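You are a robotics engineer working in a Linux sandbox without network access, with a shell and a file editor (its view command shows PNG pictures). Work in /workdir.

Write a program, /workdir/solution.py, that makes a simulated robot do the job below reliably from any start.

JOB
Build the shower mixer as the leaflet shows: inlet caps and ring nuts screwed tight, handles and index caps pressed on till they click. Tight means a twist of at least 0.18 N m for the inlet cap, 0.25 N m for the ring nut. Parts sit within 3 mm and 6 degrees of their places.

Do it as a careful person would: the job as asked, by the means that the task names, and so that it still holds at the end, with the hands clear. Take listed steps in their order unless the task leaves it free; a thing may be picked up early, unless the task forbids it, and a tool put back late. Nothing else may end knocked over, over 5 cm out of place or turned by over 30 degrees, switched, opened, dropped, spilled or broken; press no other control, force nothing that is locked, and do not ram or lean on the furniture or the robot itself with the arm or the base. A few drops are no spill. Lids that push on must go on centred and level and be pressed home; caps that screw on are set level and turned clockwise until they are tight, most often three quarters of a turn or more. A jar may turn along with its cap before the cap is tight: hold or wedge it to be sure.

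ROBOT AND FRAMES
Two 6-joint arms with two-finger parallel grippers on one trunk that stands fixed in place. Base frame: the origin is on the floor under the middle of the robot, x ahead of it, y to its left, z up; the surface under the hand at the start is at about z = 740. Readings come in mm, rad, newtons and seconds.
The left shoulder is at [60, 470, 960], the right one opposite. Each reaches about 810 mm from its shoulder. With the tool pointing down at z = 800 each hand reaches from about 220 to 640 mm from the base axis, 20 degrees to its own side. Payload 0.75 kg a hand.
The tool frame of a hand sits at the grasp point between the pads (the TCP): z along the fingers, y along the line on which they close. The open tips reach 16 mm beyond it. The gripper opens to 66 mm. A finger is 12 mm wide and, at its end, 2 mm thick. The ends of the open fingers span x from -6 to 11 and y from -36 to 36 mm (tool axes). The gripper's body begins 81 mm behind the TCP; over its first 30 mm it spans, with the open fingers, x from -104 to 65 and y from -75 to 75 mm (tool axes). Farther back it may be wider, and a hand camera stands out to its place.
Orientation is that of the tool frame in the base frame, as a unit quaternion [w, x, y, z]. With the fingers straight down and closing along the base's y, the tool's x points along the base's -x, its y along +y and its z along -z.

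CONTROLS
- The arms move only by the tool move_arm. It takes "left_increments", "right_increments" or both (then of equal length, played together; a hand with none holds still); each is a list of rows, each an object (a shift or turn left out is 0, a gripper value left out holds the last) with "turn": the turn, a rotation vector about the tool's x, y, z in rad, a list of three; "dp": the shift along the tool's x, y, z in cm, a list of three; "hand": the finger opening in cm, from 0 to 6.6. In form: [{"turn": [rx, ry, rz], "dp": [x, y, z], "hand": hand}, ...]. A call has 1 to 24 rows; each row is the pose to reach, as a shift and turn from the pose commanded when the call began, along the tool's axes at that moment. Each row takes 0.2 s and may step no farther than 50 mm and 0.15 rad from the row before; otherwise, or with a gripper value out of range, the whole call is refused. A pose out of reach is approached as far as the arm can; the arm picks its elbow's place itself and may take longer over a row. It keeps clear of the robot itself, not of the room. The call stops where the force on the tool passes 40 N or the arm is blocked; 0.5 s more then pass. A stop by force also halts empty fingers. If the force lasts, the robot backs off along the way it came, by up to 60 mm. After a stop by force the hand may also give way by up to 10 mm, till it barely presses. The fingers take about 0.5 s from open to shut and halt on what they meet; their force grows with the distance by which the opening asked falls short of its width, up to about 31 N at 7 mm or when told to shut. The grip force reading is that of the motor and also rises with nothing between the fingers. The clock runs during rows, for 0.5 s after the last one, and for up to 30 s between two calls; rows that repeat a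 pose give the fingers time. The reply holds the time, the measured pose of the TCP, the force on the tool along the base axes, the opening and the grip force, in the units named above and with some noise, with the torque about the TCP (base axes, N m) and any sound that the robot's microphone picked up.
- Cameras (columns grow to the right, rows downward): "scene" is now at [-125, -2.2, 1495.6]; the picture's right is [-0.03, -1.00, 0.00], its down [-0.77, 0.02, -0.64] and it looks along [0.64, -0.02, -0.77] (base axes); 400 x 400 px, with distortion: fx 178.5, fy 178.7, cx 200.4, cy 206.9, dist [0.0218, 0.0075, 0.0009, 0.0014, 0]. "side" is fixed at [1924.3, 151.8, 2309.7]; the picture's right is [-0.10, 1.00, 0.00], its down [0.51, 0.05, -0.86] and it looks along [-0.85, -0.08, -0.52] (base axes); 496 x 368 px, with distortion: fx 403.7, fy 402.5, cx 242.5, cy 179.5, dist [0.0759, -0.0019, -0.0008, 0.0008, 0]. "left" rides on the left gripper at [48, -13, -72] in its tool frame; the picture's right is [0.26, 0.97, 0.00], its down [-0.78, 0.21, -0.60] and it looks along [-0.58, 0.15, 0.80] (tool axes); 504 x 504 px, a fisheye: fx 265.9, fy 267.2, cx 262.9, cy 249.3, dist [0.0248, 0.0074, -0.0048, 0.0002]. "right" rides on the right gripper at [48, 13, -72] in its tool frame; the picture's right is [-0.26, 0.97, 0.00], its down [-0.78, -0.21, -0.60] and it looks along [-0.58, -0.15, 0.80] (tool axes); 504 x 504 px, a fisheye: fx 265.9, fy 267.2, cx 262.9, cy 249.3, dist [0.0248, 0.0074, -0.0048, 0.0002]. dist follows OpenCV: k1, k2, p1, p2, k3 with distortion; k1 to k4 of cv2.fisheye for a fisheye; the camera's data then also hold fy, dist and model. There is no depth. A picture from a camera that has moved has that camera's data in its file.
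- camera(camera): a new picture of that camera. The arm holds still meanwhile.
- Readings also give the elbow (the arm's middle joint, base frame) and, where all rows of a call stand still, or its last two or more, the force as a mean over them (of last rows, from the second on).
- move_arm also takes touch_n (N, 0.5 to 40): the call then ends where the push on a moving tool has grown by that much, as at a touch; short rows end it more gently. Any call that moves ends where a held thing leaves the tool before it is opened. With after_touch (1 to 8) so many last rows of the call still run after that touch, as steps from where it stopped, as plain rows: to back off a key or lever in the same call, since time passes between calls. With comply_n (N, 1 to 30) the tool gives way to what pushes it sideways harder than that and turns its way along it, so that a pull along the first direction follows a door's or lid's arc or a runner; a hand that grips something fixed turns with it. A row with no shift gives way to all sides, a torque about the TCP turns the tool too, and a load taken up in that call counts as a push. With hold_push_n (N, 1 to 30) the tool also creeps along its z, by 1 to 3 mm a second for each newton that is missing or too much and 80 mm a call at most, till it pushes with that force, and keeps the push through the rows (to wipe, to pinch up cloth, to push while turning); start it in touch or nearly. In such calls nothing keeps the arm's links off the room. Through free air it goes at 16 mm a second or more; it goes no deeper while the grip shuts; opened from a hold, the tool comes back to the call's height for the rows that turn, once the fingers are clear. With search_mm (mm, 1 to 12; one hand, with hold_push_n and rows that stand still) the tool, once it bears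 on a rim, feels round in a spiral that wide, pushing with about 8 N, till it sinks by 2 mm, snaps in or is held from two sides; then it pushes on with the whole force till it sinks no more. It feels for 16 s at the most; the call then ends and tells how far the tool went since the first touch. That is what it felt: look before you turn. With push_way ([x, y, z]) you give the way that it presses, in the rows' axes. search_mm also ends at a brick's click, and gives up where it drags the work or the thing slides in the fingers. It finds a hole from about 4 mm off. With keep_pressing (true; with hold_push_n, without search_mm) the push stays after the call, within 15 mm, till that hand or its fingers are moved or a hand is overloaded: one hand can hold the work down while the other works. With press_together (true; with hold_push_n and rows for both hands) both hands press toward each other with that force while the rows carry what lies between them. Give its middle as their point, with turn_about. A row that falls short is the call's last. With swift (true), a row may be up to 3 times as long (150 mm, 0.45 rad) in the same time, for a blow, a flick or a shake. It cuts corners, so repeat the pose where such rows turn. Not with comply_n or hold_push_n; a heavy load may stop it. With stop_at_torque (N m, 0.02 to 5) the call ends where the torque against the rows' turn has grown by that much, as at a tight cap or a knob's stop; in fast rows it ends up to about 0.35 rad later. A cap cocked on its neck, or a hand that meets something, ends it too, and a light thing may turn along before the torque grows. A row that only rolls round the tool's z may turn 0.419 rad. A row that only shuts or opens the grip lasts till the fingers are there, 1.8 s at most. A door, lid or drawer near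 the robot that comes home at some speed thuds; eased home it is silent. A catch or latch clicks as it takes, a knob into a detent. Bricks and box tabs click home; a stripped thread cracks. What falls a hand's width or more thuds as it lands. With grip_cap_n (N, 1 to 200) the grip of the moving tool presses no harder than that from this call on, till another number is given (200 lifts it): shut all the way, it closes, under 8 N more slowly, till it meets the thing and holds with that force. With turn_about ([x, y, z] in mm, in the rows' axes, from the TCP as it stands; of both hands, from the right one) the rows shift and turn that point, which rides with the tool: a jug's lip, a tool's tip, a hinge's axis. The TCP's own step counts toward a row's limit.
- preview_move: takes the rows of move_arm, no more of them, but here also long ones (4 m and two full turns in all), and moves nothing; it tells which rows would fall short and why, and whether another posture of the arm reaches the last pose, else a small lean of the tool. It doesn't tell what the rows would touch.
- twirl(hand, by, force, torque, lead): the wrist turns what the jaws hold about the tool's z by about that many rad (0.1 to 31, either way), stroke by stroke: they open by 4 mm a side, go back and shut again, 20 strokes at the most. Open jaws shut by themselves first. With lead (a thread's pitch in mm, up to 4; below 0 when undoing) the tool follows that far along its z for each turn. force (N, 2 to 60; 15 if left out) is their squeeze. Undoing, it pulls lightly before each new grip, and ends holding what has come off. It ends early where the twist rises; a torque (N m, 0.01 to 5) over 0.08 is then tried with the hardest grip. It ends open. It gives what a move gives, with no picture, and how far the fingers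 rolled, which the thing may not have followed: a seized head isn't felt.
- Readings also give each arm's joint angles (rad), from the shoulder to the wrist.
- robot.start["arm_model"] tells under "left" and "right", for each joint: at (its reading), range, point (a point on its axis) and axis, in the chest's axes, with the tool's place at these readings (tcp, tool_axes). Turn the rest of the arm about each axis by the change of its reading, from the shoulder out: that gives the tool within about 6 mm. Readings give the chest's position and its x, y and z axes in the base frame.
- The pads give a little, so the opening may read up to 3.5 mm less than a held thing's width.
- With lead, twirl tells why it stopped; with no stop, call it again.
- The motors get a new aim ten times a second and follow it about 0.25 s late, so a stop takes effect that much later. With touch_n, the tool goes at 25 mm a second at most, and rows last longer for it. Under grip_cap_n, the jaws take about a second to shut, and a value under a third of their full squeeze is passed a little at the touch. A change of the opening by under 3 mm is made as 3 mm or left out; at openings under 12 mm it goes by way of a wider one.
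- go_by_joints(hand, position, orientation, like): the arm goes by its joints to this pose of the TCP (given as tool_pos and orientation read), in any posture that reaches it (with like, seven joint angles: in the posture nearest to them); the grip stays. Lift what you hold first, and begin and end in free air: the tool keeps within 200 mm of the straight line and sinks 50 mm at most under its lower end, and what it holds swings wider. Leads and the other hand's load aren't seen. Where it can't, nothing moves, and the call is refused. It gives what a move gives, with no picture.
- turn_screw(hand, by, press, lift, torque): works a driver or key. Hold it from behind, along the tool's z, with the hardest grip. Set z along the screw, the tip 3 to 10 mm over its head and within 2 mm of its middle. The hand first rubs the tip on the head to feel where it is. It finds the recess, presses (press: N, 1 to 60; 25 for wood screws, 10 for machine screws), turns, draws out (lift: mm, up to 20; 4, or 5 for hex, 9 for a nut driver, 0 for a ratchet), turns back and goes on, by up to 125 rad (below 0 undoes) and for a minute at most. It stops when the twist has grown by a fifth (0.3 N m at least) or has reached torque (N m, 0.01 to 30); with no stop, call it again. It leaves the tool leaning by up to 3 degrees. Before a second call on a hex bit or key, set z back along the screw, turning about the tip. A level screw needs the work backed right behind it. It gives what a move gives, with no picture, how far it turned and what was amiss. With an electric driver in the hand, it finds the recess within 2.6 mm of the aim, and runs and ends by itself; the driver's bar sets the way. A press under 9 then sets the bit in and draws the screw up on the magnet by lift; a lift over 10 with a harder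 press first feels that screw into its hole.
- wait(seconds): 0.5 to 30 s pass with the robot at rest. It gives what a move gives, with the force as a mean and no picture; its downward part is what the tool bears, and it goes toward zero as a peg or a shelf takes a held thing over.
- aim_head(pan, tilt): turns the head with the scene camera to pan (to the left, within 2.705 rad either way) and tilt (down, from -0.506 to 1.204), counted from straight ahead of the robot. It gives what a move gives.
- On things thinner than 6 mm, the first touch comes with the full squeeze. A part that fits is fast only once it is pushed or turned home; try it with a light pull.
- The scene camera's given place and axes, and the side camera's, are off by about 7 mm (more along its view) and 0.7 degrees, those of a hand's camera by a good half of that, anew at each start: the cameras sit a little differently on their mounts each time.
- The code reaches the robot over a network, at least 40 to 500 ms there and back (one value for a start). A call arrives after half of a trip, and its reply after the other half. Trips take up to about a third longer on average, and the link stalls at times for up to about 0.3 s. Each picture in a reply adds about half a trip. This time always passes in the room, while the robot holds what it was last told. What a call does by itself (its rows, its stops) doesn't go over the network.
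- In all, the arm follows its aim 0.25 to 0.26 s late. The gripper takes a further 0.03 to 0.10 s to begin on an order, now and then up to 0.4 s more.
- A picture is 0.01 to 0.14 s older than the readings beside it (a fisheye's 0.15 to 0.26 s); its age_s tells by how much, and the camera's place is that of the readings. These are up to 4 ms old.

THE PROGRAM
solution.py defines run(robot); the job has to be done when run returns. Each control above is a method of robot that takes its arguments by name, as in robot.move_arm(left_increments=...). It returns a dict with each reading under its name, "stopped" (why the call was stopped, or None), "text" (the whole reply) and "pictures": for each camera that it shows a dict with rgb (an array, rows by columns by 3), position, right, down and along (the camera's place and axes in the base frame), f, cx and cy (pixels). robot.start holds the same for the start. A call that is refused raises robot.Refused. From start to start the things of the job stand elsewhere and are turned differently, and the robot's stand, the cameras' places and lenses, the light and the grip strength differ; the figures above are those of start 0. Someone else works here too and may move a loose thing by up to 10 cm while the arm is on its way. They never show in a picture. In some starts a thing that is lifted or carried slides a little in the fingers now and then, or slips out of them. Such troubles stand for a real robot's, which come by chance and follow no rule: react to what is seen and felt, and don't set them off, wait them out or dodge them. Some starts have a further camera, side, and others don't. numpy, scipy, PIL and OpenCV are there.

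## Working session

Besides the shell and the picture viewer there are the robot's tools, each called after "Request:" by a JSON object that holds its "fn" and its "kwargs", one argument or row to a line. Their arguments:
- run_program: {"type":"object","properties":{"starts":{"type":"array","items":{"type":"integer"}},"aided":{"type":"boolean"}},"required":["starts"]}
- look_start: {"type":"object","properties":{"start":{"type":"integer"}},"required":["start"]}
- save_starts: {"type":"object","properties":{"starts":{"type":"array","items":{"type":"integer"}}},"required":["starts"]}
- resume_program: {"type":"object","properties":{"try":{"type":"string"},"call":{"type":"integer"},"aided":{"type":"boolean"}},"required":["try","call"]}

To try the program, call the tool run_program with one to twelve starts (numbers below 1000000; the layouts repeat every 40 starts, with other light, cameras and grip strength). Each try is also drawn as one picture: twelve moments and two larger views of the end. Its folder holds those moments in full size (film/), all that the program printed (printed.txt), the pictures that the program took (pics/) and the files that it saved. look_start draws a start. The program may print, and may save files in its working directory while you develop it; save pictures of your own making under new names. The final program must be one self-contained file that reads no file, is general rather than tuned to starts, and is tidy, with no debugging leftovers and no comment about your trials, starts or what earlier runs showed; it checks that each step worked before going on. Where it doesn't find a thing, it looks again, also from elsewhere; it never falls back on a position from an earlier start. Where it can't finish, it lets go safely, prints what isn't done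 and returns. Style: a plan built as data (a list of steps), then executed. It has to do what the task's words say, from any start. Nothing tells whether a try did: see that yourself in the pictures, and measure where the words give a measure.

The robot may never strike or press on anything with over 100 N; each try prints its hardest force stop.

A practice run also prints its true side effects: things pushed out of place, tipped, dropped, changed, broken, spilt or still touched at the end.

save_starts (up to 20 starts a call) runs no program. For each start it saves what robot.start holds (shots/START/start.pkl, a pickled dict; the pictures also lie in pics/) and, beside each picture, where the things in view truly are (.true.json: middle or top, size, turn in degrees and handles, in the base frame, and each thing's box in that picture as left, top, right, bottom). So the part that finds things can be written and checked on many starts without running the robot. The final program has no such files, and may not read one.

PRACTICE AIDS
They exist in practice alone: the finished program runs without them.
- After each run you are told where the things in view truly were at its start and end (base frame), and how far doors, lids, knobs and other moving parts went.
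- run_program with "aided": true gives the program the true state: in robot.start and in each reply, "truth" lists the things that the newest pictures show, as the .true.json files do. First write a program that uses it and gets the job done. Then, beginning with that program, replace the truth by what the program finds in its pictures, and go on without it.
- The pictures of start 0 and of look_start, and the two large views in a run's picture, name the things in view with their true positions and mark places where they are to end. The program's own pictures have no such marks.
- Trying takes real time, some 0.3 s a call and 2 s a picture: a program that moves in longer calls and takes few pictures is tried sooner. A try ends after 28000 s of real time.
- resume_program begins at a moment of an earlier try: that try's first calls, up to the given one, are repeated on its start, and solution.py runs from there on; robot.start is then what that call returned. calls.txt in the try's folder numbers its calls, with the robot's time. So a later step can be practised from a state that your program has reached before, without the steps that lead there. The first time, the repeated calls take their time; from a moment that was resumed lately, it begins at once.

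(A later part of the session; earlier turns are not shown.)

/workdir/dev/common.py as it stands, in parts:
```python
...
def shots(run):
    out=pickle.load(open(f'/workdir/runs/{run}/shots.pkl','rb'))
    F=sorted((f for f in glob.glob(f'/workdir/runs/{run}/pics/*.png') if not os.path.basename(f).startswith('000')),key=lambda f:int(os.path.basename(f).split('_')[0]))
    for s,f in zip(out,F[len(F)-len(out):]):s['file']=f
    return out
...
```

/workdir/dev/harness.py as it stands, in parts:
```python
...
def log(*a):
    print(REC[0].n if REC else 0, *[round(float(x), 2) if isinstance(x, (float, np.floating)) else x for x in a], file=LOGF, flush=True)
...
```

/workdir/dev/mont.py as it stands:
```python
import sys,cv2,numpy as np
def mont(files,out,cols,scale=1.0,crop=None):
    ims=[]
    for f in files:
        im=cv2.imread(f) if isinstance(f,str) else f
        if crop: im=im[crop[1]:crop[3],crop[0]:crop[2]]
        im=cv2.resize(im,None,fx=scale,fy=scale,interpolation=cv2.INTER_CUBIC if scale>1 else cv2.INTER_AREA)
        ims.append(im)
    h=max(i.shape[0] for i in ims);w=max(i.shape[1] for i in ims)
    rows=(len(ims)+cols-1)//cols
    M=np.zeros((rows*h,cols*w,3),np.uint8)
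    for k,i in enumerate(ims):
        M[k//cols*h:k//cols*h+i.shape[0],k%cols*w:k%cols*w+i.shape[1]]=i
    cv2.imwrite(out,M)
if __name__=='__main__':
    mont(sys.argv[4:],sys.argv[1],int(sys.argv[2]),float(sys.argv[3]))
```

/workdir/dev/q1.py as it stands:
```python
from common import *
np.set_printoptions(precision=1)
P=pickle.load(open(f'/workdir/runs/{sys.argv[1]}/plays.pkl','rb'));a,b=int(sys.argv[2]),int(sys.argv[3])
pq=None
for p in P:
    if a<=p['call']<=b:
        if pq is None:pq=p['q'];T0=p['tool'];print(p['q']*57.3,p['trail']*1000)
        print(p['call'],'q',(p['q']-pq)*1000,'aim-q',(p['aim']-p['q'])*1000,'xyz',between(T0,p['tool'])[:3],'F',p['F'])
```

Request:
{"fn": "run_program", "kwargs": {
  "starts": [2,3,5,6,7,9,10,11],
  "aided": true
}}

```text
start 2: the program ran to its end; ended at 1397 s after 844 calls; force stops 0; side effects: none; picture: runs/019_start2/film.png
truly, at the start (base frame, mm): mixer body middle [538.0, -12.0, 769.0], turned -123.0 degrees; red cartridge middle [529.0, 321.0, 774.0], turned 142.0 degrees; chrome sleeve middle [530.0, -221.0, 762.0], turned -92.0 degrees; mesh strainer middle [465.0, 310.0, 755.0], turned -90.0 degrees; blue cartridge middle [571.0, 224.0, 774.0], turned 37.0 degrees; chrome sleeve middle [525.0, -385.0, 762.0], turned -92.0 degrees; cover plate middle [610.0, -306.0, 749.0], turned -92.0 degrees; inlet cap middle [465.0, 255.0, 754.0], turned -90.0 degrees; ring nut middle [625.0, 325.0, 752.0], turned -90.0 degrees; red handle middle [452.0, -261.0, 759.0], turned -92.0 degrees; red index cap middle [425.0, -202.0, 749.0], turned -92.0 degrees; inlet cap middle [465.0, 193.0, 754.0], turned -90.0 degrees; ring nut middle [625.0, 235.0, 752.0], turned -90.0 degrees; blue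 handle middle [449.0, -341.0, 759.0], turned -92.0 degrees; blue index cap middle [420.0, -398.0, 749.0], turned -92.0 degrees; trim tray middle [523.0, -303.0, 746.0], turned -92.0 degrees
truly, at the end (base frame, mm): mixer body middle [313.0, 19.0, 769.0], turned -87.0 degrees; red cartridge middle [311.0, 61.0, 800.0], turned 100.0 degrees; chrome sleeve middle [311.0, 61.0, 794.0], turned -55.0 degrees; blue cartridge middle [315.0, -23.0, 800.0], turned 1.0 degrees; chrome sleeve middle [315.0, -23.0, 794.0], turned -41.0 degrees; cover plate middle [313.0, 19.0, 797.0], turned -87.0 degrees; inlet cap middle [266.0, 17.0, 783.0], turned -131.0 degrees; ring nut middle [311.0, 61.0, 795.0], turned -154.0 degrees; red handle middle [311.0, 61.0, 829.0], turned -54.0 degrees; red index cap middle [311.0, 61.0, 845.0], turned -63.0 degrees; inlet cap middle [360.0, 21.0, 783.0], turned -123.0 degrees; ring nut middle [315.0, -23.0, 795.0], turned -165.0 degrees; blue handle middle [315.0, -23.0, 829.0], turned -50.0 degrees; blue index cap middle [315.0, -23.0, 845.0], turned -43.0 degrees; trim tray middle [523.0, -303.0, 746.0], turned -92.0 degrees; cartridge tray middle [550.0, 280.0, 746.0], turned -90.0 degrees
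inlet cap: the left wrist was stopped: stopped in row 7 (left hand): the arm was blocked (hand on something outside); the commanded pose is now the measured one
The mixer is built.

start 3: the program ran to its end; ended at 1296 s after 822 calls; force stops 0; side effects: none; picture: runs/019_start3/film.png
truly, at the start (base frame, mm): mixer body middle [565.0, -39.0, 769.0], turned 154.0 degrees; mesh strainer middle [465.0, 365.0, 755.0], turned -90.0 degrees; red cartridge middle [539.0, 284.0, 774.0], turned 75.0 degrees; chrome sleeve middle [536.0, -230.0, 762.0], turned -94.0 degrees; mesh strainer middle [465.0, 310.0, 755.0], turned -90.0 degrees; blue cartridge middle [511.0, 240.0, 774.0], turned 160.0 degrees; chrome sleeve middle [526.0, -393.0, 762.0], turned -94.0 degrees; cover plate middle [614.0, -317.0, 749.0], turned -94.0 degrees; inlet cap middle [465.0, 255.0, 754.0], turned -90.0 degrees; ring nut middle [625.0, 325.0, 752.0], turned -90.0 degrees; red handle middle [457.0, -267.0, 759.0], turned -94.0 degrees; red index cap middle [432.0, -207.0, 749.0], turned -94.0 degrees; inlet cap middle [465.0, 193.0, 754.0], turned -90.0 degrees; ring nut middle [625.0, 235.0, 752.0], turned -90.0 degrees; blue handle middle [452.0, -347.0, 759.0], turned -94.0 degrees; blue index cap middle [420.0, -403.0, 749.0], turned -94.0 degrees
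truly, at the end (base frame, mm): mixer body middle [299.0, 13.0, 769.0], turned 164.0 degrees; red cartridge middle [339.0, 2.0, 800.0], turned 38.0 degrees; chrome sleeve middle [340.0, 1.0, 794.0], turned -60.0 degrees; blue cartridge middle [259.0, 24.0, 800.0], turned 121.0 degrees; chrome sleeve middle [259.0, 25.0, 794.0], turned -34.0 degrees; cover plate middle [300.0, 12.0, 797.0], turned 164.0 degrees; inlet cap middle [286.0, -32.0, 783.0], turned -156.0 degrees; ring nut middle [259.0, 25.0, 795.0], turned 153.0 degrees; red handle middle [339.0, 2.0, 829.0], turned -60.0 degrees; red index cap middle [339.0, 2.0, 845.0], turned -69.0 degrees; inlet cap middle [312.0, 58.0, 783.0], turned -148.0 degrees; ring nut middle [340.0, 1.0, 795.0], turned -159.0 degrees; blue handle middle [259.0, 24.0, 829.0], turned -43.0 degrees; blue index cap middle [259.0, 24.0, 845.0], turned -36.0 degrees; trim tray middle [527.0, -312.0, 746.0], turned -93.0 degrees; cartridge tray middle [550.0, 280.0, 746.0], turned -90.0 degrees
The mixer is built.

start 5: the program ran to its end; ended at 1480 s after 834 calls; force stops 0; side effects: none; picture: runs/019_start5/film.png
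truly, at the start (base frame, mm): mixer body middle [562.0, 49.0, 769.0], turned -102.0 degrees; red cartridge middle [521.0, 370.0, 774.0], turned -64.0 degrees; chrome sleeve middle [536.0, -173.0, 762.0], turned -94.0 degrees; mesh strainer middle [457.0, 357.0, 755.0], turned -91.0 degrees; blue cartridge middle [526.0, 324.0, 774.0], turned -85.0 degrees; chrome sleeve middle [524.0, -337.0, 762.0], turned -94.0 degrees; cover plate middle [613.0, -261.0, 749.0], turned -94.0 degrees; inlet cap middle [456.0, 302.0, 754.0], turned -91.0 degrees; ring nut middle [617.0, 370.0, 752.0], turned -91.0 degrees; red handle middle [456.0, -210.0, 759.0], turned -94.0 degrees; red index cap middle [433.0, -150.0, 749.0], turned -94.0 degrees; inlet cap middle [455.0, 240.0, 754.0], turned -91.0 degrees; ring nut middle [616.0, 280.0, 752.0], turned -91.0 degrees; blue handle middle [450.0, -289.0, 759.0], turned -94.0 degrees; blue index cap middle [418.0, -345.0, 749.0], turned -94.0 degrees; trim tray middle [525.0, -255.0, 746.0], turned -94.0 degrees
truly, at the end (base frame, mm): mixer body middle [312.0, 18.0, 769.0], turned -22.0 degrees; red cartridge middle [273.0, 35.0, 800.0], turned -117.0 degrees; chrome sleeve middle [351.0, 2.0, 794.0], turned -67.0 degrees; blue cartridge middle [351.0, 2.0, 800.0], turned -126.0 degrees; chrome sleeve middle [273.0, 34.0, 794.0], turned -43.0 degrees; cover plate middle [311.0, 18.0, 797.0], turned 157.0 degrees; inlet cap middle [330.0, 62.0, 783.0], turned -133.0 degrees; ring nut middle [351.0, 2.0, 795.0], turned -170.0 degrees; red handle middle [273.0, 35.0, 829.0], turned -60.0 degrees; red index cap middle [273.0, 35.0, 845.0], turned -69.0 degrees; inlet cap middle [294.0, -25.0, 783.0], turned -151.0 degrees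; ring nut middle [273.0, 34.0, 795.0], turned -167.0 degrees; blue handle middle [351.0, 2.0, 829.0], turned -60.0 degrees; blue index cap middle [351.0, 2.0, 845.0], turned -56.0 degrees; cartridge tray middle [541.0, 326.0, 746.0], turned -91.0 degrees; trim tray middle [521.0, -250.0, 746.0], turned -94.0 degrees
The mixer is built.

start 6: the program ran to its end; ended at 1641 s after 867 calls; force stops 0; side effects: none; picture: runs/019_start6/film.png
truly, at the start (base frame, mm): mixer body middle [558.0, 3.0, 769.0], turned -82.0 degrees; mesh strainer middle [465.0, 415.0, 755.0], turned -90.0 degrees; red cartridge middle [524.0, 336.0, 774.0], turned 39.0 degrees; chrome sleeve middle [541.0, -189.0, 762.0], turned -94.0 degrees; mesh strainer middle [465.0, 360.0, 755.0], turned -90.0 degrees; blue cartridge middle [507.0, 275.0, 774.0], turned -174.0 degrees; chrome sleeve middle [529.0, -352.0, 762.0], turned -94.0 degrees; cover plate middle [618.0, -276.0, 749.0], turned -94.0 degrees; inlet cap middle [465.0, 305.0, 754.0], turned -90.0 degrees; ring nut middle [625.0, 375.0, 752.0], turned -90.0 degrees; red handle middle [461.0, -225.0, 759.0], turned -94.0 degrees; red index cap middle [437.0, -165.0, 749.0], turned -94.0 degrees; inlet cap middle [465.0, 243.0, 754.0], turned -90.0 degrees; ring nut middle [625.0, 285.0, 752.0], turned -90.0 degrees; blue handle middle [455.0, -305.0, 759.0], turned -94.0 degrees; blue index cap middle [423.0, -360.0, 749.0], turned -94.0 degrees
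truly, at the end (base frame, mm): mixer body middle [312.0, 32.0, 769.0], turned -51.0 degrees; mesh strainer middle [349.0, 61.0, 779.0], turned -140.0 degrees; red cartridge middle [285.0, 65.0, 800.0], turned -6.0 degrees; chrome sleeve middle [285.0, 64.0, 794.0], turned -60.0 degrees; mesh strainer middle [275.0, 3.0, 779.0], turned -147.0 degrees; blue cartridge middle [338.0, -1.0, 800.0], turned 151.0 degrees; chrome sleeve middle [338.0, -1.0, 794.0], turned -50.0 degrees; cover plate middle [311.0, 31.0, 797.0], turned -51.0 degrees; inlet cap middle [349.0, 61.0, 783.0], turned -160.0 degrees; ring nut middle [338.0, -1.0, 795.0], turned -177.0 degrees; red handle middle [285.0, 65.0, 829.0], turned -57.0 degrees; red index cap middle [285.0, 65.0, 845.0], turned -67.0 degrees; inlet cap middle [275.0, 3.0, 783.0], turned -161.0 degrees; ring nut middle [286.0, 65.0, 795.0], turned -166.0 degrees; blue handle middle [338.0, -1.0, 829.0], turned -58.0 degrees; blue index cap middle [338.0, -1.0, 846.0], turned -53.0 degrees
The mixer is built.

start 7: the program ran to its end; ended at 564 s after 290 calls; force stops 0; side effects: none; picture: runs/019_start7/film.png
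truly, at the start (base frame, mm): mixer body middle [568.0, 65.0, 769.0], turned 18.0 degrees; mesh strainer middle [459.0, 425.0, 755.0], turned -90.0 degrees; red cartridge middle [567.0, 384.0, 774.0], turned -19.0 degrees; chrome sleeve middle [551.0, -167.0, 762.0], turned -92.0 degrees; mesh strainer middle [459.0, 370.0, 755.0], turned -90.0 degrees; blue cartridge middle [548.0, 284.0, 774.0], turned 178.0 degrees; chrome sleeve middle [545.0, -331.0, 762.0], turned -92.0 degrees; cover plate middle [631.0, -251.0, 749.0], turned -92.0 degrees; inlet cap middle [459.0, 315.0, 754.0], turned -90.0 degrees; ring nut middle [619.0, 384.0, 752.0], turned -90.0 degrees; red handle middle [472.0, -206.0, 759.0], turned -92.0 degrees; red index cap middle [446.0, -148.0, 749.0], turned -92.0 degrees; inlet cap middle [458.0, 253.0, 754.0], turned -90.0 degrees; ring nut middle [619.0, 294.0, 752.0], turned -90.0 degrees; blue handle middle [470.0, -286.0, 759.0], turned -92.0 degrees; blue index cap middle [440.0, -343.0, 749.0], turned -92.0 degrees
truly, at the end (base frame, mm): mixer body middle [304.0, 11.0, 769.0], turned 14.0 degrees; red cartridge middle [567.0, 384.0, 774.0], turned -19.0 degrees; chrome sleeve middle [551.0, -167.0, 762.0], turned -92.0 degrees; blue cartridge middle [548.0, 284.0, 774.0], turned 178.0 degrees; chrome sleeve middle [545.0, -331.0, 762.0], turned -92.0 degrees; cover plate middle [631.0, -251.0, 749.0], turned -92.0 degrees; inlet cap middle [316.0, -35.0, 783.0], turned -162.0 degrees; ring nut middle [619.0, 384.0, 752.0], turned -90.0 degrees; red handle middle [472.0, -206.0, 759.0], turned -92.0 degrees; red index cap middle [446.0, -148.0, 749.0], turned -92.0 degrees; inlet cap middle [294.0, 52.0, 788.0], turned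 -121.0 degrees; ring nut middle [619.0, 294.0, 752.0], turned -90.0 degrees; blue handle middle [470.0, -286.0, 759.0], turned -92.0 degrees; blue index cap middle [440.0, -343.0, 749.0], turned -92.0 degrees; cartridge tray middle [544.0, 340.0, 746.0], turned -90.0 degrees; trim tray middle [543.0, -249.0, 746.0], turned -92.0 degrees
inlet cap: the inlet cap is not on its place
inlet cap: no inlet cap is to be seen
inlet cap: no inlet cap is to be seen
inlet cap: no inlet cap is to be seen
Not done: inlet cap, red cartridge, blue cartridge, ring nut, ring nut, chrome sleeve, chrome sleeve, cover plate, red handle, blue handle, red index cap, blue index cap

start 9: the program ran to its end; ended at 1322 s after 809 calls; force stops 0; side effects: none; picture: runs/019_start9/film.png
truly, at the start (base frame, mm): mixer body middle [545.0, 89.0, 769.0], turned -101.0 degrees; mesh strainer middle [507.0, 461.0, 755.0], turned -97.0 degrees; red cartridge middle [603.0, 373.0, 774.0], turned -54.0 degrees; chrome sleeve middle [597.0, -146.0, 762.0], turned -88.0 degrees; mesh strainer middle [500.0, 406.0, 755.0], turned -97.0 degrees; blue cartridge middle [554.0, 362.0, 774.0], turned 6.0 degrees; chrome sleeve middle [602.0, -310.0, 762.0], turned -88.0 degrees; cover plate middle [682.0, -225.0, 749.0], turned -88.0 degrees; inlet cap middle [494.0, 351.0, 754.0], turned -97.0 degrees; ring nut middle [661.0, 402.0, 752.0], turned -97.0 degrees; red handle middle [521.0, -190.0, 759.0], turned -88.0 degrees; red index cap middle [491.0, -133.0, 749.0], turned -88.0 degrees; inlet cap middle [487.0, 290.0, 754.0], turned -97.0 degrees; ring nut middle [651.0, 313.0, 752.0], turned -97.0 degrees; blue handle middle [524.0, -270.0, 759.0], turned -88.0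 degrees; blue index cap middle [497.0, -329.0, 749.0], turned -88.0 degrees
truly, at the end (base frame, mm): mixer body middle [309.0, 13.0, 769.0], turned -92.0 degrees; red cartridge middle [310.0, 55.0, 800.0], turned -105.0 degrees; chrome sleeve middle [308.0, -29.0, 794.0], turned -57.0 degrees; blue cartridge middle [308.0, -30.0, 800.0], turned -48.0 degrees; chrome sleeve middle [311.0, 55.0, 794.0], turned -35.0 degrees; cover plate middle [310.0, 14.0, 797.0], turned -92.0 degrees; inlet cap middle [262.0, 14.0, 783.0], turned 178.0 degrees; ring nut middle [307.0, -29.0, 795.0], turned 172.0 degrees; red handle middle [310.0, 55.0, 829.0], turned -54.0 degrees; red index cap middle [310.0, 55.0, 845.0], turned -62.0 degrees; inlet cap middle [356.0, 11.0, 783.0], turned -177.0 degrees; ring nut middle [311.0, 54.0, 795.0], turned -178.0 degrees; blue handle middle [308.0, -30.0, 829.0], turned -50.0 degrees; blue index cap middle [308.0, -30.0, 845.0], turned -45.0 degrees; cartridge tray middle [581.0, 366.0, 746.0], turned -97.0 degrees; trim tray middle [597.0, -230.0, 746.0], turned -88.0 degrees
The mixer is built.

start 10: the program ran to its end; ended at 1433 s after 855 calls; force stops 0; side effects: none; picture: runs/019_start10/film.png
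truly, at the start (base frame, mm): mixer body middle [565.0, 70.0, 769.0], turned 10.0 degrees; mesh strainer middle [464.0, 421.0, 755.0], turned -94.0 degrees; red cartridge middle [513.0, 358.0, 774.0], turned 79.0 degrees; chrome sleeve middle [536.0, -190.0, 762.0], turned -90.0 degrees; mesh strainer middle [460.0, 366.0, 755.0], turned -94.0 degrees; blue cartridge middle [554.0, 281.0, 774.0], turned -109.0 degrees; chrome sleeve middle [537.0, -354.0, 762.0], turned -90.0 degrees; cover plate middle [619.0, -272.0, 749.0], turned -90.0 degrees; inlet cap middle [456.0, 311.0, 754.0], turned -94.0 degrees; ring nut middle [621.0, 370.0, 752.0], turned -94.0 degrees; red handle middle [459.0, -233.0, 759.0], turned -90.0 degrees; red index cap middle [431.0, -175.0, 749.0], turned -90.0 degrees; inlet cap middle [452.0, 249.0, 754.0], turned -94.0 degrees; ring nut middle [614.0, 280.0, 752.0], turned -94.0 degrees; blue handle middle [460.0, -313.0, 759.0], turned -90.0 degrees; blue index cap middle [432.0, -371.0, 749.0], turned -90.0 degrees
truly, at the end (base frame, mm): mixer body middle [296.0, 12.0, 769.0], turned 9.0 degrees; red cartridge middle [254.0, 6.0, 800.0], turned 30.0 degrees; chrome sleeve middle [337.0, 19.0, 794.0], turned -64.0 degrees; blue cartridge middle [337.0, 18.0, 800.0], turned -143.0 degrees; chrome sleeve middle [254.0, 6.0, 794.0], turned -38.0 degrees; cover plate middle [295.0, 13.0, 797.0], turned -171.0 degrees; inlet cap middle [289.0, 59.0, 783.0], turned -172.0 degrees; ring nut middle [337.0, 19.0, 795.0], turned -173.0 degrees; red handle middle [254.0, 6.0, 829.0], turned -52.0 degrees; red index cap middle [255.0, 7.0, 846.0], turned -59.0 degrees; inlet cap middle [303.0, -34.0, 783.0], turned -156.0 degrees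; ring nut middle [254.0, 6.0, 795.0], turned -177.0 degrees; blue handle middle [337.0, 18.0, 829.0], turned -49.0 degrees; blue index cap middle [338.0, 19.0, 846.0], turned -41.0 degrees; trim tray middle [537.0, -272.0, 746.0], turned -91.0 degrees; cartridge tray middle [543.0, 330.0, 746.0], turned -94.0 degrees
The mixer is built.

start 11: the program ran to its end; ended at 1385 s after 861 calls; force stops 0; side effects: none; picture: runs/019_start11/film.png
truly, at the start (base frame, mm): mixer body middle [549.0, 86.0, 769.0], turned 50.0 degrees; mesh strainer middle [515.0, 465.0, 755.0], turned -90.0 degrees; red cartridge middle [575.0, 398.0, 774.0], turned -38.0 degrees; chrome sleeve middle [577.0, -124.0, 762.0], turned -82.0 degrees; mesh strainer middle [515.0, 410.0, 755.0], turned -90.0 degrees; blue cartridge middle [563.0, 321.0, 774.0], turned -112.0 degrees; chrome sleeve middle [600.0, -287.0, 762.0], turned -82.0 degrees; cover plate middle [671.0, -194.0, 749.0], turned -82.0 degrees; inlet cap middle [515.0, 355.0, 754.0], turned -90.0 degrees; ring nut middle [675.0, 425.0, 752.0], turned -90.0 degrees; red handle middle [507.0, -177.0, 759.0], turned -82.0 degrees; red index cap middle [471.0, -123.0, 749.0], turned -82.0 degrees; inlet cap middle [515.0, 293.0, 754.0], turned -90.0 degrees; ring nut middle [675.0, 335.0, 752.0], turned -90.0 degrees; blue handle middle [518.0, -256.0, 759.0], turned -82.0 degrees; blue index cap middle [499.0, -317.0, 749.0], turned -82.0 degrees
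truly, at the end (base frame, mm): mixer body middle [304.0, 2.0, 769.0], turned 35.0 degrees; mesh strainer middle [331.0, -37.0, 779.0], turned -157.0 degrees; red cartridge middle [269.0, -22.0, 800.0], turned -100.0 degrees; chrome sleeve middle [338.0, 27.0, 794.0], turned -61.0 degrees; mesh strainer middle [277.0, 40.0, 779.0], turned -146.0 degrees; blue cartridge middle [338.0, 26.0, 800.0], turned -158.0 degrees; chrome sleeve middle [269.0, -22.0, 794.0], turned -35.0 degrees; cover plate middle [304.0, 2.0, 797.0], turned -145.0 degrees; inlet cap middle [277.0, 41.0, 783.0], turned -176.0 degrees; ring nut middle [338.0, 26.0, 795.0], turned -177.0 degrees; red handle middle [269.0, -22.0, 829.0], turned -50.0 degrees; red index cap middle [269.0, -22.0, 845.0], turned -57.0 degrees; inlet cap middle [331.0, -37.0, 783.0], turned -169.0 degrees; ring nut middle [269.0, -22.0, 795.0], turned -180.0 degrees; blue handle middle [338.0, 26.0, 829.0], turned -46.0 degrees; blue index cap middle [338.0, 26.0, 845.0], turned -42.0 degrees
The mixer is built.
```

```bash
cd /workdir; cd dev; python3 st.py 019; grep -h -E "MOVED|TROUBLE" ../runs/019*/log.txt | grep -v "mixer body" | cut -c1-200; awk '/DONE 4 /,/TROUBLE/' ../runs/019_start7/log.txt | cut -c1-200
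```

```text
mixer body 104.625
mesh straine t 48 mates [16] part [0.61 0.68 0.77] held [0.63 0.66 0.84] body [0.46 0.49 0.58] settle 1.7 hz [1.   1.96 2.91] hs [0.58 0.61 0.7 ]
inlet cap t 180 mates [14  1] part [0.57 0.62 0.71] held [0.23 0.31 0.61] body [0.11 0.52 0.59] settle 2.2 hz [-4.38  0.66  1.7 ] hs [0.29 0.32 0.49]
cartridge t 48 mates [14] part [0.58 0.6  0.68] held [0.31 0.36 0.58] body [0.48 0.52 0.57] settle 2.0 hz [0.05 1.05 2.49] hs [0.32 0.4  0.56]
ring nut t 171 mates [14] part [0.61 0.67 0.72] held [0.31 0.42 0.62] body [0.5  0.52 0.56] settle 1.9 hz [-3.28  0.85  3.65] hs [0.23 0.3  0.47]
chrome sleev t 56 mates [14] part [0.58 0.61 0.66] held [0.5  0.52 0.57] body [0.11 0.51 0.6 ] settle 2.6 hz [-0.44 -0.04  0.92] hs [0.56 0.62 0.66]
cover plate t 85 mates [7] part [0.62 0.66 0.8 ] held [0.59 0.63 0.68] body [0.46 0.5  0.57] settle 2.5 hz [-0.12  0.36  1.83] hs [0.49 0.51 0.54]
handle t 57 mates [14] part [0.74 0.75 0.8 ] held [0.69 0.73 0.8 ] body [0.43 0.46 0.53] settle 1.7 hz [-0.87  0.68  1.24] hs [0.67 0.69 0.76]
index cap t 53 mates [14] part [0.68 0.72 0.8 ] held [0.47 0.54 0.65] body [0.43 0.45 0.52] settle 1.8 hz [-1.42 -0.11  1.37] hs [0.29 0.32 0.41]
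661 MOVED cover plate [319.0, -218.0, 745.0] [740.0, 750.0] tilt 0 from [ 619. -272.  749.]
780 MOVED blue index cap [438.0, -377.0, 749.0] [744.0, 755.0] tilt 0 from [ 432. -371.  749.]
780 MOVED trim tray [537.0, -277.0, 746.0] [740.0, 753.0] tilt 0 from [ 531. -272.  746.]
818 MOVED trim tray [537.0, -272.0, 746.0] [740.0, 753.0] tilt 0 from [ 531. -272.  746.]
672 MOVED cover plate [313.0, -209.0, 745.0] [740.0, 750.0] tilt 0 from [ 671. -194.  749.]
674 MOVED cover plate [317.0, -205.0, 745.0] [740.0, 750.0] tilt 0 from [ 671. -194.  749.]
64 MOVED mesh strainer [529.0, 372.0, 755.0] [744.0, 766.0] tilt 0 from [465. 310. 755.]
65 MOVED mesh strainer [545.0, 374.0, 755.0] [744.0, 766.0] tilt 0 from [465. 310. 755.]
66 MOVED mesh strainer [552.0, 375.0, 755.0] [744.0, 766.0] tilt 0 from [465. 310. 755.]
286 TROUBLE the left wrist was stopped: stopped in row 7 (left hand): the arm was blocked (hand on something outside); the commanded pose is now the measured one TRUE off [0.1 0.2] z [33. 54.] tilt 0 
662 MOVED cover plate [309.0, -215.0, 745.0] [740.0, 750.0] tilt 0 from [ 610. -306.  749.]
663 MOVED cover plate [313.0, -212.0, 745.0] [740.0, 750.0] tilt 0 from [ 610. -306.  749.]
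635 MOVED cover plate [312.0, -213.0, 745.0] [740.0, 751.0] tilt 0 from [ 614. -317.  749.]
652 MOVED cover plate [312.0, -214.0, 745.0] [740.0, 750.0] tilt 0 from [ 613. -261.  749.]
764 MOVED blue index cap [414.0, -340.0, 749.0] [744.0, 755.0] tilt 0 from [ 418. -345.  749.]
764 MOVED trim tray [521.0, -250.0, 746.0] [740.0, 753.0] tilt 0 from [ 525. -255.  746.]
670 MOVED cover plate [310.0, -209.0, 745.0] [740.0, 750.0] tilt 0 from [ 618. -276.  749.]
682 MOVED cover plate [314.0, -206.0, 745.0] [740.0, 750.0] tilt 0 from [ 618. -276.  749.]
231 TROUBLE the inlet cap is not on its place TRUE off [ 0.2 -4.8] z [34. 62.] tilt 11 yaw -121.0 body [304.  11.] 14
252 TROUBLE no inlet cap is to be seen TRUE off [ 0.2 -4.8] z [34. 62.] tilt 11 yaw -121.0 body [304.  11.] 14
270 TROUBLE no inlet cap is to be seen TRUE off [ 0.2 -4.8] z [34. 62.] tilt 11 yaw -121.0 body [304.  11.] 14
288 TROUBLE no inlet cap is to be seen TRUE off [ 0.2 -4.8] z [34. 62.] tilt 11 yaw -121.0 body [304.  11.] 14
623 MOVED cover plate [316.0, -212.0, 745.0] [740.0, 751.0] tilt 1 from [ 682. -225.  749.]
625 MOVED cover plate [319.0, -208.0, 745.0] [740.0, 751.0] tilt 0 from [ 682. -225.  749.]
200 DONE 4 inlet cap t=378 TRUE off [ 0.5 -0.5] z [33. 54.] tilt 0 yaw -162.0 body [304.  11.] 14
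202       sees red cartridge 0.85 [562. 386.] inlet cap 0.75 [452. 252.] inlet cap 0.67 [607. 389.]
202    part fit 0.78 [451.  252.2 743.7]
204    part fit 0.71 [-0.7  0.1  0.8] lean 0.12 swing 0.0
204       settle 0 [0.5 2.3 0.5] [1.8 2.9 3.6]
207       settle 2 [ 0.2 -0.6  0.2] [-5.9 -6.6 -3.8]
208    gap 26.6
210       held fit 0.79 51 [-0.   0.1  0.3 -0.4 -0.7 -0. ] 26.6
212       held fit 0.26 52 [-0.1 -0.1 -0.1  0.1 -0.1 -0. ] 26.6
212       body fit 0.65 416 [ 0.2  0.3  0.4 -0.2]
214       held fit 0.3 70 [ -2.2   0.3 -10.7  -1.7  -3.5   0. ] 26.6
214       body fit 0.67 340 [ 0.  -0.1  0.2 -0. ]
220       settle 5 [-0.2  0.2 -1. ] [ 1.5  4.1 -5.3]
221    mate [-0.1 -0.7 -6.4] [-4.9 10.3  2.5]
222    mate [ 0.2 -0.7 -8.1] [-7.  10.5  1.4]
227       body fit 0.68 559 [ 0.1  0.3 -0.3 -0. ]
227    height 43.08 0.17 93 [0.12, 0.13, 0.13, 0.17] TRUE off [ 0.2 -4.8] z [34. 62.] tilt 11 yaw -121.0 body [304.  11.] 14
229       body fit 0.65 566 [ 0.2 -0.2 -0.3  0.1]
229    height 31.26 0.1 93 [0.1, 0.1, 0.1, 0.08] TRUE off [ 0.2 -4.8] z [34. 62.] tilt 11 yaw -121.0 body [304.  11.] 14
231       body fit 0.65 593 [-0.2  0.2  0.1  0.1]
231    height 33.16 0.11 93 [0.11, 0.11, 0.09, 0.08] TRUE off [ 0.2 -4.8] z [34. 62.] tilt 11 yaw -121.0 body [304.  11.] 14
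231 TROUBLE the inlet cap is not on its place TRUE off [ 0.2 -4.8] z [34. 62.] tilt 11 yaw -121.0 body [304.  11.] 14
```

```bash
cd /workdir/dev; cat > slides.py <<'E'
import sys,re,glob,numpy as np
for f in sorted(sum((glob.glob(f'/workdir/runs/{a}*/log.txt') for a in sys.argv[1:]),[])):
    pend=[]
    for l in open(f):
        if ' held fit ' in l:
            v=np.array(re.search(r'\[(.*?)\]',l).group(1).split(),float)
            if np.abs(v[:3]).max()>2 or np.abs(v[3:]).max()>5 or float(l.split()[3])<0.3:pend.append(' '.join(l.split()))
        if ' body fit ' in l or 'body refit' in l:
            v=np.array(re.search(r'\[(.*?)\]',l).group(1).split(),float)
            if np.abs(v).max()>4 or float(l.split()[3])<0.4:pend.append(' '.join(l.split()))
        if 'DONE' in l or 'TROUBLE' in l:
            for p in pend:print(f.split('/')[-2],' '.join(l.split()[2:5]),'|',p)
            pend=[]
E
python3 slides.py 019; awk '/DONE 14 /,/DONE 16/' ../runs/019_start10/log.txt | cut -c1-170 | grep -v -E "held|body fit"; grep -B8 -A12 "TROUBLE" ../runs/019_start2/log.txt | cut -c1-170
```

```text
019_start10 5 inlet cap | 227 held fit 0.26 64 [-0.5 0.3 -0.9 0.5 -0.3 0. ] 26.8
019_start10 5 inlet cap | 239 held fit 0.23 66 [ 0.6 0. 0.1 0.1 0. -0. ] 26.9
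019_start10 11 chrome sleeve | 626 held fit 0.53 210 [ 0.6 0.3 -6.8 0.5 -1.9 -0. ] 43.6
019_start11 5 inlet cap | 240 held fit 0.36 64 [-0.7 1.1 -0.5 2.1 6. 0. ] 26.8
019_start11 5 inlet cap | 242 held fit 0.27 64 [ 0.4 0. -0.2 0.2 -0.5 -0. ] 26.8
019_start11 6 red cartridge | 334 held fit 0.53 152 [-0.7 -0.2 -2.2 -0.3 -0.6 -0. ] 12.8
019_start2 5 inlet cap | 292 body fit 0.11 480 [-4.9 -2.9 -0.1 0. ]
019_start2 5 inlet cap | 292 body refit 0.23 483 [-12.6 -4.3 0.1 2.8]
019_start2 10 chrome sleeve | 592 body fit 0.11 417 [ 2.5 2.6 -0.1 0.9]
019_start2 10 chrome sleeve | 592 body refit 0.57 455 [-0.6 -3.9 0.5 21.8]
019_start3 2 mesh strainer | 67 held fit 0.85 27 [ 2.1 -0.5 0.7 0.1 -0.5 -0. ] 11.5
019_start7 the inlet cap | 212 held fit 0.26 52 [-0.1 -0.1 -0.1 0.1 -0.1 -0. ] 26.6
019_start7 the inlet cap | 214 held fit 0.3 70 [ -2.2 0.3 -10.7 -1.7 -3.5 0. ] 26.6
773 DONE 14 blue handle t=1316 TRUE off [-0.6 -0.5] z [ 73. 104.] tilt 0 yaw -49.0 body [296.  12.] 9
775       sees red index cap 0.97 [ 428. -170.]
775    part fit 0.84 [ 428.3 -170.2  742.8]
777    part fit 0.85 [-0.1  0.3  1.4] lean 0.28 swing 0.0
777       settle 0 [ 0.6 -2.2  1.8] [-0.4 -2.1 -1.9]
779       settle 1 [ 0.9 -0.6 -0. ] [-1.4  8.2  6.5]
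780 MOVED blue index cap [438.0, -377.0, 749.0] [744.0, 755.0] tilt 0 from [ 432. -371.  749.]
780 MOVED trim tray [537.0, -277.0, 746.0] [740.0, 753.0] tilt 0 from [ 531. -272.  746.]
780    gap 23.2
792       settle 5 [ 0.8 -0.5 -1.4] [-9.4 -0.   7.5]
793    mate [ 1.8  2.4 -3.1] [ -6.  -16.2   3.3]
794    mate [ 1.2  1.7 -3.9] [ -3.9 -11.6   1.6]
799    height 100.55 0.3 70 [0.3, 0.3, 0.29] TRUE off [-0.4  0.6] z [101. 112.] tilt 0 yaw -60.0 body [296.  12.] 9
803    CALL move_arm {} | heard: snap
803       settle 2 [0.5 0.6 1.8] [ 5.6  3.1 -0.8]
804       press 8 [-0.4 -0.3  2.1] [-0.3  0.5 19.9] True
805       press 12 [-0.4 -0.3  2.1] [-2.  -2.7 26. ] True
808    height 101.3 0.29 70 [0.29, 0.28, 0.23] TRUE off [0.7 1.5] z [100. 112.] tilt 0 yaw -59.0 body [296.  12.] 9
810    height 100.33 0.46 71 [0.46, 0.46, 0.46] TRUE off [0.7 1.5] z [100. 112.] tilt 0 yaw -59.0 body [296.  12.] 9
811 DONE 15 red index cap t=1369 TRUE off [0.7 1.5] z [100. 112.] tilt 0 yaw -59.0 body [296.  12.] 9
813       sees blue index cap 0.95 [ 437. -374.]
813    part fit 0.72 [ 437.3 -373.6  743.3]
815    part fit 0.72 [-0.1  0.2  0.7] lean 0.28 swing -0.0
815       settle 0 [-1.4  1.3  0.9] [ 3.4 -2.5 -0.3]
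817       settle 1 [-0.5  1.  -0.5] [-0.7 -1.7 -9. ]
818 MOVED trim tray [537.0, -272.0, 746.0] [740.0, 753.0] tilt 0 from [ 531. -272.  746.]
818    gap 22.8
834       settle 9 [0.2 0.4 1.5] [ 1.8  0.7 -0.1]
835    mate [ 1.5  1.4 -4. ] [ -5.  -10.5   0.9]
836    mate [ 1.3  1.3 -5.9] [ -7.3 -14.9   1.4]
841    height 99.58 0.4 70 [0.4, 0.4, 0.4] TRUE off [-0.6 -0.5] z [101. 112.] tilt 0 yaw -41.0 body [296.  12.] 9
844    CALL move_arm {} | heard: snap
845       settle 2 [ 0.2 -0.2  1.8] [0.6 2.  3.8]
846       press 8 [0.6 1.4 2. ] [ 4.5  7.4 17.3] True
847       press 12 [0.6 1.4 2. ] [ 4.7  7.5 19.8] True
848       press 16 [0.5 1.4 2. ] [ 4.2  7.7 21.7] True
849       press 20 [0.5 1.3 1.9] [ 3.4  6.6 24.5] True
852    height 99.63 0.42 71 [0.42, 0.42, 0.4] TRUE off [0.6 0.3] z [100. 112.] tilt 0 yaw -41.0 body [296.  12.] 9
853 DONE 16 blue index cap t=1428 TRUE off [0.6 0.3] z [100. 112.] tilt 0 yaw -41.0 body [296.  12.] 9
256    regrip 27.0 -0.02
266       settle 2 [-0.3 -0.7  0.1] [0.1 1.5 3.3]
267    regrip 27.0 -0.02
279       settle 4 [ 0.1  0.1 -0.3] [ 0.9 -0.9  1.7]
280    regrip 27.0 -0.02
283 MOVED mixer body [321.0, 18.0, 769.0] [740.0, 798.0] tilt 0 from [538. -12. 769.]
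286 MOVED mixer body [315.0, 17.0, 769.0] [740.0, 798.0] tilt 0 from [538. -12. 769.]
286    CALL move_arm {} | stopped in row 7 (left hand): the arm was blocked (hand on something outside); the commanded pose is now the measured one
286 TROUBLE the left wrist was stopped: stopped in row 7 (left hand): the arm was blocked (hand on something outside); the commanded pose is now the measured one TRUE off
292       body fit 0.11 480 [-4.9 -2.9 -0.1  0. ]
292       body refit 0.23 483 [-12.6  -4.3   0.1   2.8]
296       body fit 0.55 427 [-0.4  0.1  1.   0.1]
296    height 33.6 0.46 93 [0.45, 0.46, 0.45, 0.21] TRUE off [0.1 0.2] z [33. 54.] tilt 0 yaw -88.0 body [315.  17.] -85
297       settle 0 [ 0.8 -0.  -0.2] [1.2 1.2 1.6]
302       settle 2 [ 0.1 -0.3 -0.4] [-2.2  0.5  1.3]
303    regrip 26.6 -0.02
304    CALL move_arm {'stop_at_torque': 0.15} | stopped in row 6 (left hand): the torque grew by the amount asked; the commanded pose is now the measured one
305       twist 0.2 27.0 2.14 [-0.6 -0.6  1.1] [-12.   17.4  -0.2]
306       twist 0.16 27.0 2.03 [-0.8 -0.7  1.5] [-9.9 13.7  0.5]
307       twist 0.07 27.0 1.93 [-1.1 -1.3  1.8] [-13.1  20.2   0.2]
308       twist 0.25 26.6 1.84 [-1.9 -1.9  1.9] [-2.   1.2  0.3]
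```

```bash
cd /workdir/dev; cat > q4.py <<'E'
from common import *
for run in sys.argv[1:]:
    S=shots(run);last=None;print(run,end=': ')
    for s in S:
        for t in s['truth'] or []:
            if t['name']=='mixer body':
                now=np.r_[t['centre'][:2],t['yaw']]
                if last is None or np.abs(now-last).max()>2.5:print(s['call'],s['tag'][-9:],now.astype(int),end='; ');last=now
    print()
E
python3 q4.py $(ls ../runs | grep 019); python3 q1.py 019_start2 279 291;  sed -n 580,593p ../runs/019_start2/calls.txt | tr '\n' ';'
```

```text
019_start10: 5 ixer body [565  70  10]; 30 ixer body [297   8  10]; 301 inlet cap [295  11  10]; 
019_start11: 5 ixer body [549  86  50]; 32 ixer body [304   1  36]; 
019_start2: 5 ixer body [ 538  -12 -123]; 34 ixer body [ 313   23 -109]; 292 inlet cap [315  17 -85]; 
019_start3: 5 ixer body [565 -39 154]; 30 ixer body [300  12 164]; 
019_start5: 5 ixer body [ 562   49 -102]; 27 ixer body [340  30 -36]; 38 ixer body [313  17 -22]; 
019_start6: 5 ixer body [558   3 -82]; 29 ixer body [315  31 -49]; 562 ring nut [312  32 -51]; 
019_start7: 5 ixer body [568  65  18]; 27 ixer body [304  10  14]; 
019_start9: 5 ixer body [ 545   89 -101]; 27 ixer body [308  11 -89]; 443 ring nut [309  13 -92]; 
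[ 59.1  51.6  59.9  -5.2  69.  160.2] [[ -0.  -46.1 -16.7  -1.3  -2.7   0.2]
 [  2.   -7.4   0.3   0.9   5.5   2.4]]
279 q [0. 0. 0. 0. 0. 0.] aim-q [  0.2 -45.3 -11.   -2.1   1.5   1. ] xyz [0. 0. 0.] F [-3.1  4.6 -5.4]
280 q [-0.3 -0.4 -0.2 -0.1  0.1 -0.1] aim-q [  0.4 -44.9 -10.8  -2.    1.3   1.1] xyz [ 0.2 -0.   0.3] F [-0.4 -1.6 -2.6]
281 q [   -3.     19.7   -38.5     0.     21.1 -1737.7] aim-q [  2.   -5.2 -14.9   0.1   0.8 -13.1] xyz [ 3.7 -2.9 -0.1] F [-4.1  8.6  4.7]
282 q [    4.2    21.7   -39.7     0.4    18.1 -3476.7] aim-q [  3.4 -42.   -4.5  -1.6  -0.4 -14.9] xyz [ 0.5 -5.6 -0.9] F [  9.1 -12.3   1.1]
283 q [   18.5     2.9     0.5    11.     16.2 -5232.1] aim-q [-12.7 -43.4  -4.8 -12.2 -19.4  -9.4] xyz [-12.5  -2.9  -1.7] F [-2.5 -4.6  0.4]
284 q [    9.3     1.7     0.7    -2.4     0.1 -5236. ] aim-q [ -3.5 -42.2  -4.9   1.1  -3.4  -5.4] xyz [-4.3 -2.  -1.1] F [ 0.6 -2.3 -2.4]
285 q [    7.      1.6    -6.5     0.2     0.  -5233.9] aim-q [ -1.2  -5.7 -15.4  -1.4   8.    4.3] xyz [-2.5 -3.5  0.9] F [-10.2  15.5   1.5]
286 q [   20.7     2.2   -17.1    -6.7    12.1 -3479.9] aim-q [ -14.9   -6.3   -4.8    5.4   -4.  1150.3] xyz [-7.4 -7.4  3.6] F [-6.2 10.5  0.3]
287 q [   21.2     2.9   -18.7    -2.8     9.3 -3490.8] aim-q [  0.5 -27.4  -6.6  -4.    4.2  12.2] xyz [-7.8 -8.8  3.7] F [-1.   1.4 -5.6]
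288 q [   21.3     1.5   -20.     -3.     10.9 -3490.8] aim-q [  0.4 -26.   -5.3  -3.9   2.6  12.2] xyz [-7.7 -9.   4.8] F [-0.7  0.9 -5.5]
289 q [   23.2  -119.4  -123.      1.6   204.8 -3501. ] aim-q [ -1.8 -25.  -15.1  -3.6  12.9  12.3] xyz [ -7.6 -12.9 101.6] F [-3.1  3.5 -7.2]
291 q [    3.   -147.1   181.7    -3.3  -179.1 -2824.6] aim-q [ -0.9 -13.    8.5  -0.8  -6.    8.6] xyz [-0.3 -1.6 30.7] F [-2.4  3.5  2.2]
580 1008.1 s move_arm;581 1008.2 s camera;582 1012.1 s move_arm;583 1012.2 s camera;584 1015.7 s move_arm;585 1015.9 s camera;586 1017.8 s move_arm;587 1018.8 s move_arm;588 1020.5 s move_arm;589 1022.9 s move_arm;590 1023.1 s camera;591 1026.7 s move_arm;592 1026.8 s camera;593 1029.0 s move_arm;
```

```bash
cd /workdir/dev; for r in ../runs/019*; do echo -n "$(basename $r): "; grep twists $r/log.txt | cut -d' ' -f6- | tr '\n' '|'; echo; done; python3 - <<'E'
from common import *
import glob
for f in sorted(glob.glob('/workdir/runs/019*/plays.pkl')):
    P=pickle.load(open(f,'rb'))
    free=[p['M'][2] for p in P if p['o'] and not p['stopped'] and p['tag']=='inlet cap']
    print(f.split('/')[-2],'stroke-end moments',np.percentile(free,[0,25,50,75,100]), 'false stops',sum(bool(p['o']) and bool(p['stopped']) for p in P)-4)
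P=pickle.load(open('/workdir/runs/019_start2/plays.pkl','rb'))
for p in P:
    if 278<=p['call']<=286:print(p['call'],p['gap'],p['M'])
E
grep -h -o "grip[^,;]*" ../runs/019_start2/calls.txt | head -3; awk '/DONE 4 /,/DONE 5/' ../runs/019_start2/log.txt | grep -E "twist|peek" | cut -c1-150
```

```text
019_start10: 0.26 0.26|0.24 0.31|0.5 0.46|0.41 0.39|
019_start11: 0.28 0.3|0.36 0.31|0.52 0.53|0.54 0.44|
019_start2: 0.35 0.31|0.25 0.28|0.45 0.46|0.38 0.59|
019_start3: 0.32 0.31|0.27 0.31|0.48 0.52|0.53 0.47|
019_start5: 0.23 0.34|0.27 0.26|0.33 0.52|0.39 0.42|
019_start6: 0.27 0.38|0.38 0.37|0.48 0.62|0.59 0.64|
019_start7: 0.35 0.39|
019_start9: 0.31 0.37|0.32 0.35|0.55 0.55|0.58 0.63|
019_start10 stroke-end moments [0.   0.02 0.05 0.07 0.26] false stops 0
019_start11 stroke-end moments [0.   0.03 0.04 0.07 0.11] false stops 0
019_start2 stroke-end moments [0.   0.06 0.09 0.11 0.15] false stops 0
019_start3 stroke-end moments [0.   0.02 0.04 0.08 0.17] false stops 0
019_start5 stroke-end moments [-0.01  0.    0.03  0.08  0.14] false stops 0
019_start6 stroke-end moments [-0.04  0.04  0.06  0.08  0.12] false stops 0
019_start7 stroke-end moments [0.   0.04 0.06 0.09 0.11] false stops -3
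019_start9 stroke-end moments [-0.04  0.03  0.06  0.1   0.15] false stops 0
278 44.0 [-0.08  0.04  0.06]
279 44.0 [-0.2  -0.19 -0.01]
280 27.0 [ 0.25 -0.08  0.01]
281 27.0 [0.34 0.31 0.1 ]
282 27.0 [0.05 0.31 0.15]
283 11.8 [-0.01  0.01  0.13]
284 43.3 [0.12 0.14 0.13]
285 43.3 [-0.21 -0.11 -0.07]
286 43.3 [ 0.02 -0.13 -0.03]
305       twist 0.2 27.0 2.14 [-0.6 -0.6  1.1] [-12.   17.4  -0.2]
306       twist 0.16 27.0 2.03 [-0.8 -0.7  1.5] [-9.9 13.7  0.5]
307       twist 0.07 27.0 1.93 [-1.1 -1.3  1.8] [-13.1  20.2   0.2]
308       twist 0.25 26.6 1.84 [-1.9 -1.9  1.9] [-2.   1.2  0.3]
309       peek TRUE off [0.1 0.2] z [33. 54.] tilt 0 yaw -119.0 body [315.  17.] -85
320       twist 0.25 27.0 0.13 [ 0.8 -1.2 -0. ] [-2.9  4.9 -1.3]
321       twist 0.21 27.0 0.02 [ 1.6 -2.2 -0.1] [ 2.2 -3.4  1. ]
322       twist 0.19 27.0 -0.07 [ 1.6 -2.7  0.2] [ 1.7 -1.2 -2.2]
323       twist 0.28 26.6 -0.17 [ 1.4 -3.3  0.1] [ 4.3 -7.8  0.7]
324       peek TRUE off [0.1 0.2] z [33. 54.] tilt 0 yaw -121.0 body [315.  17.] -85
327    twists 0.25 0.28
```

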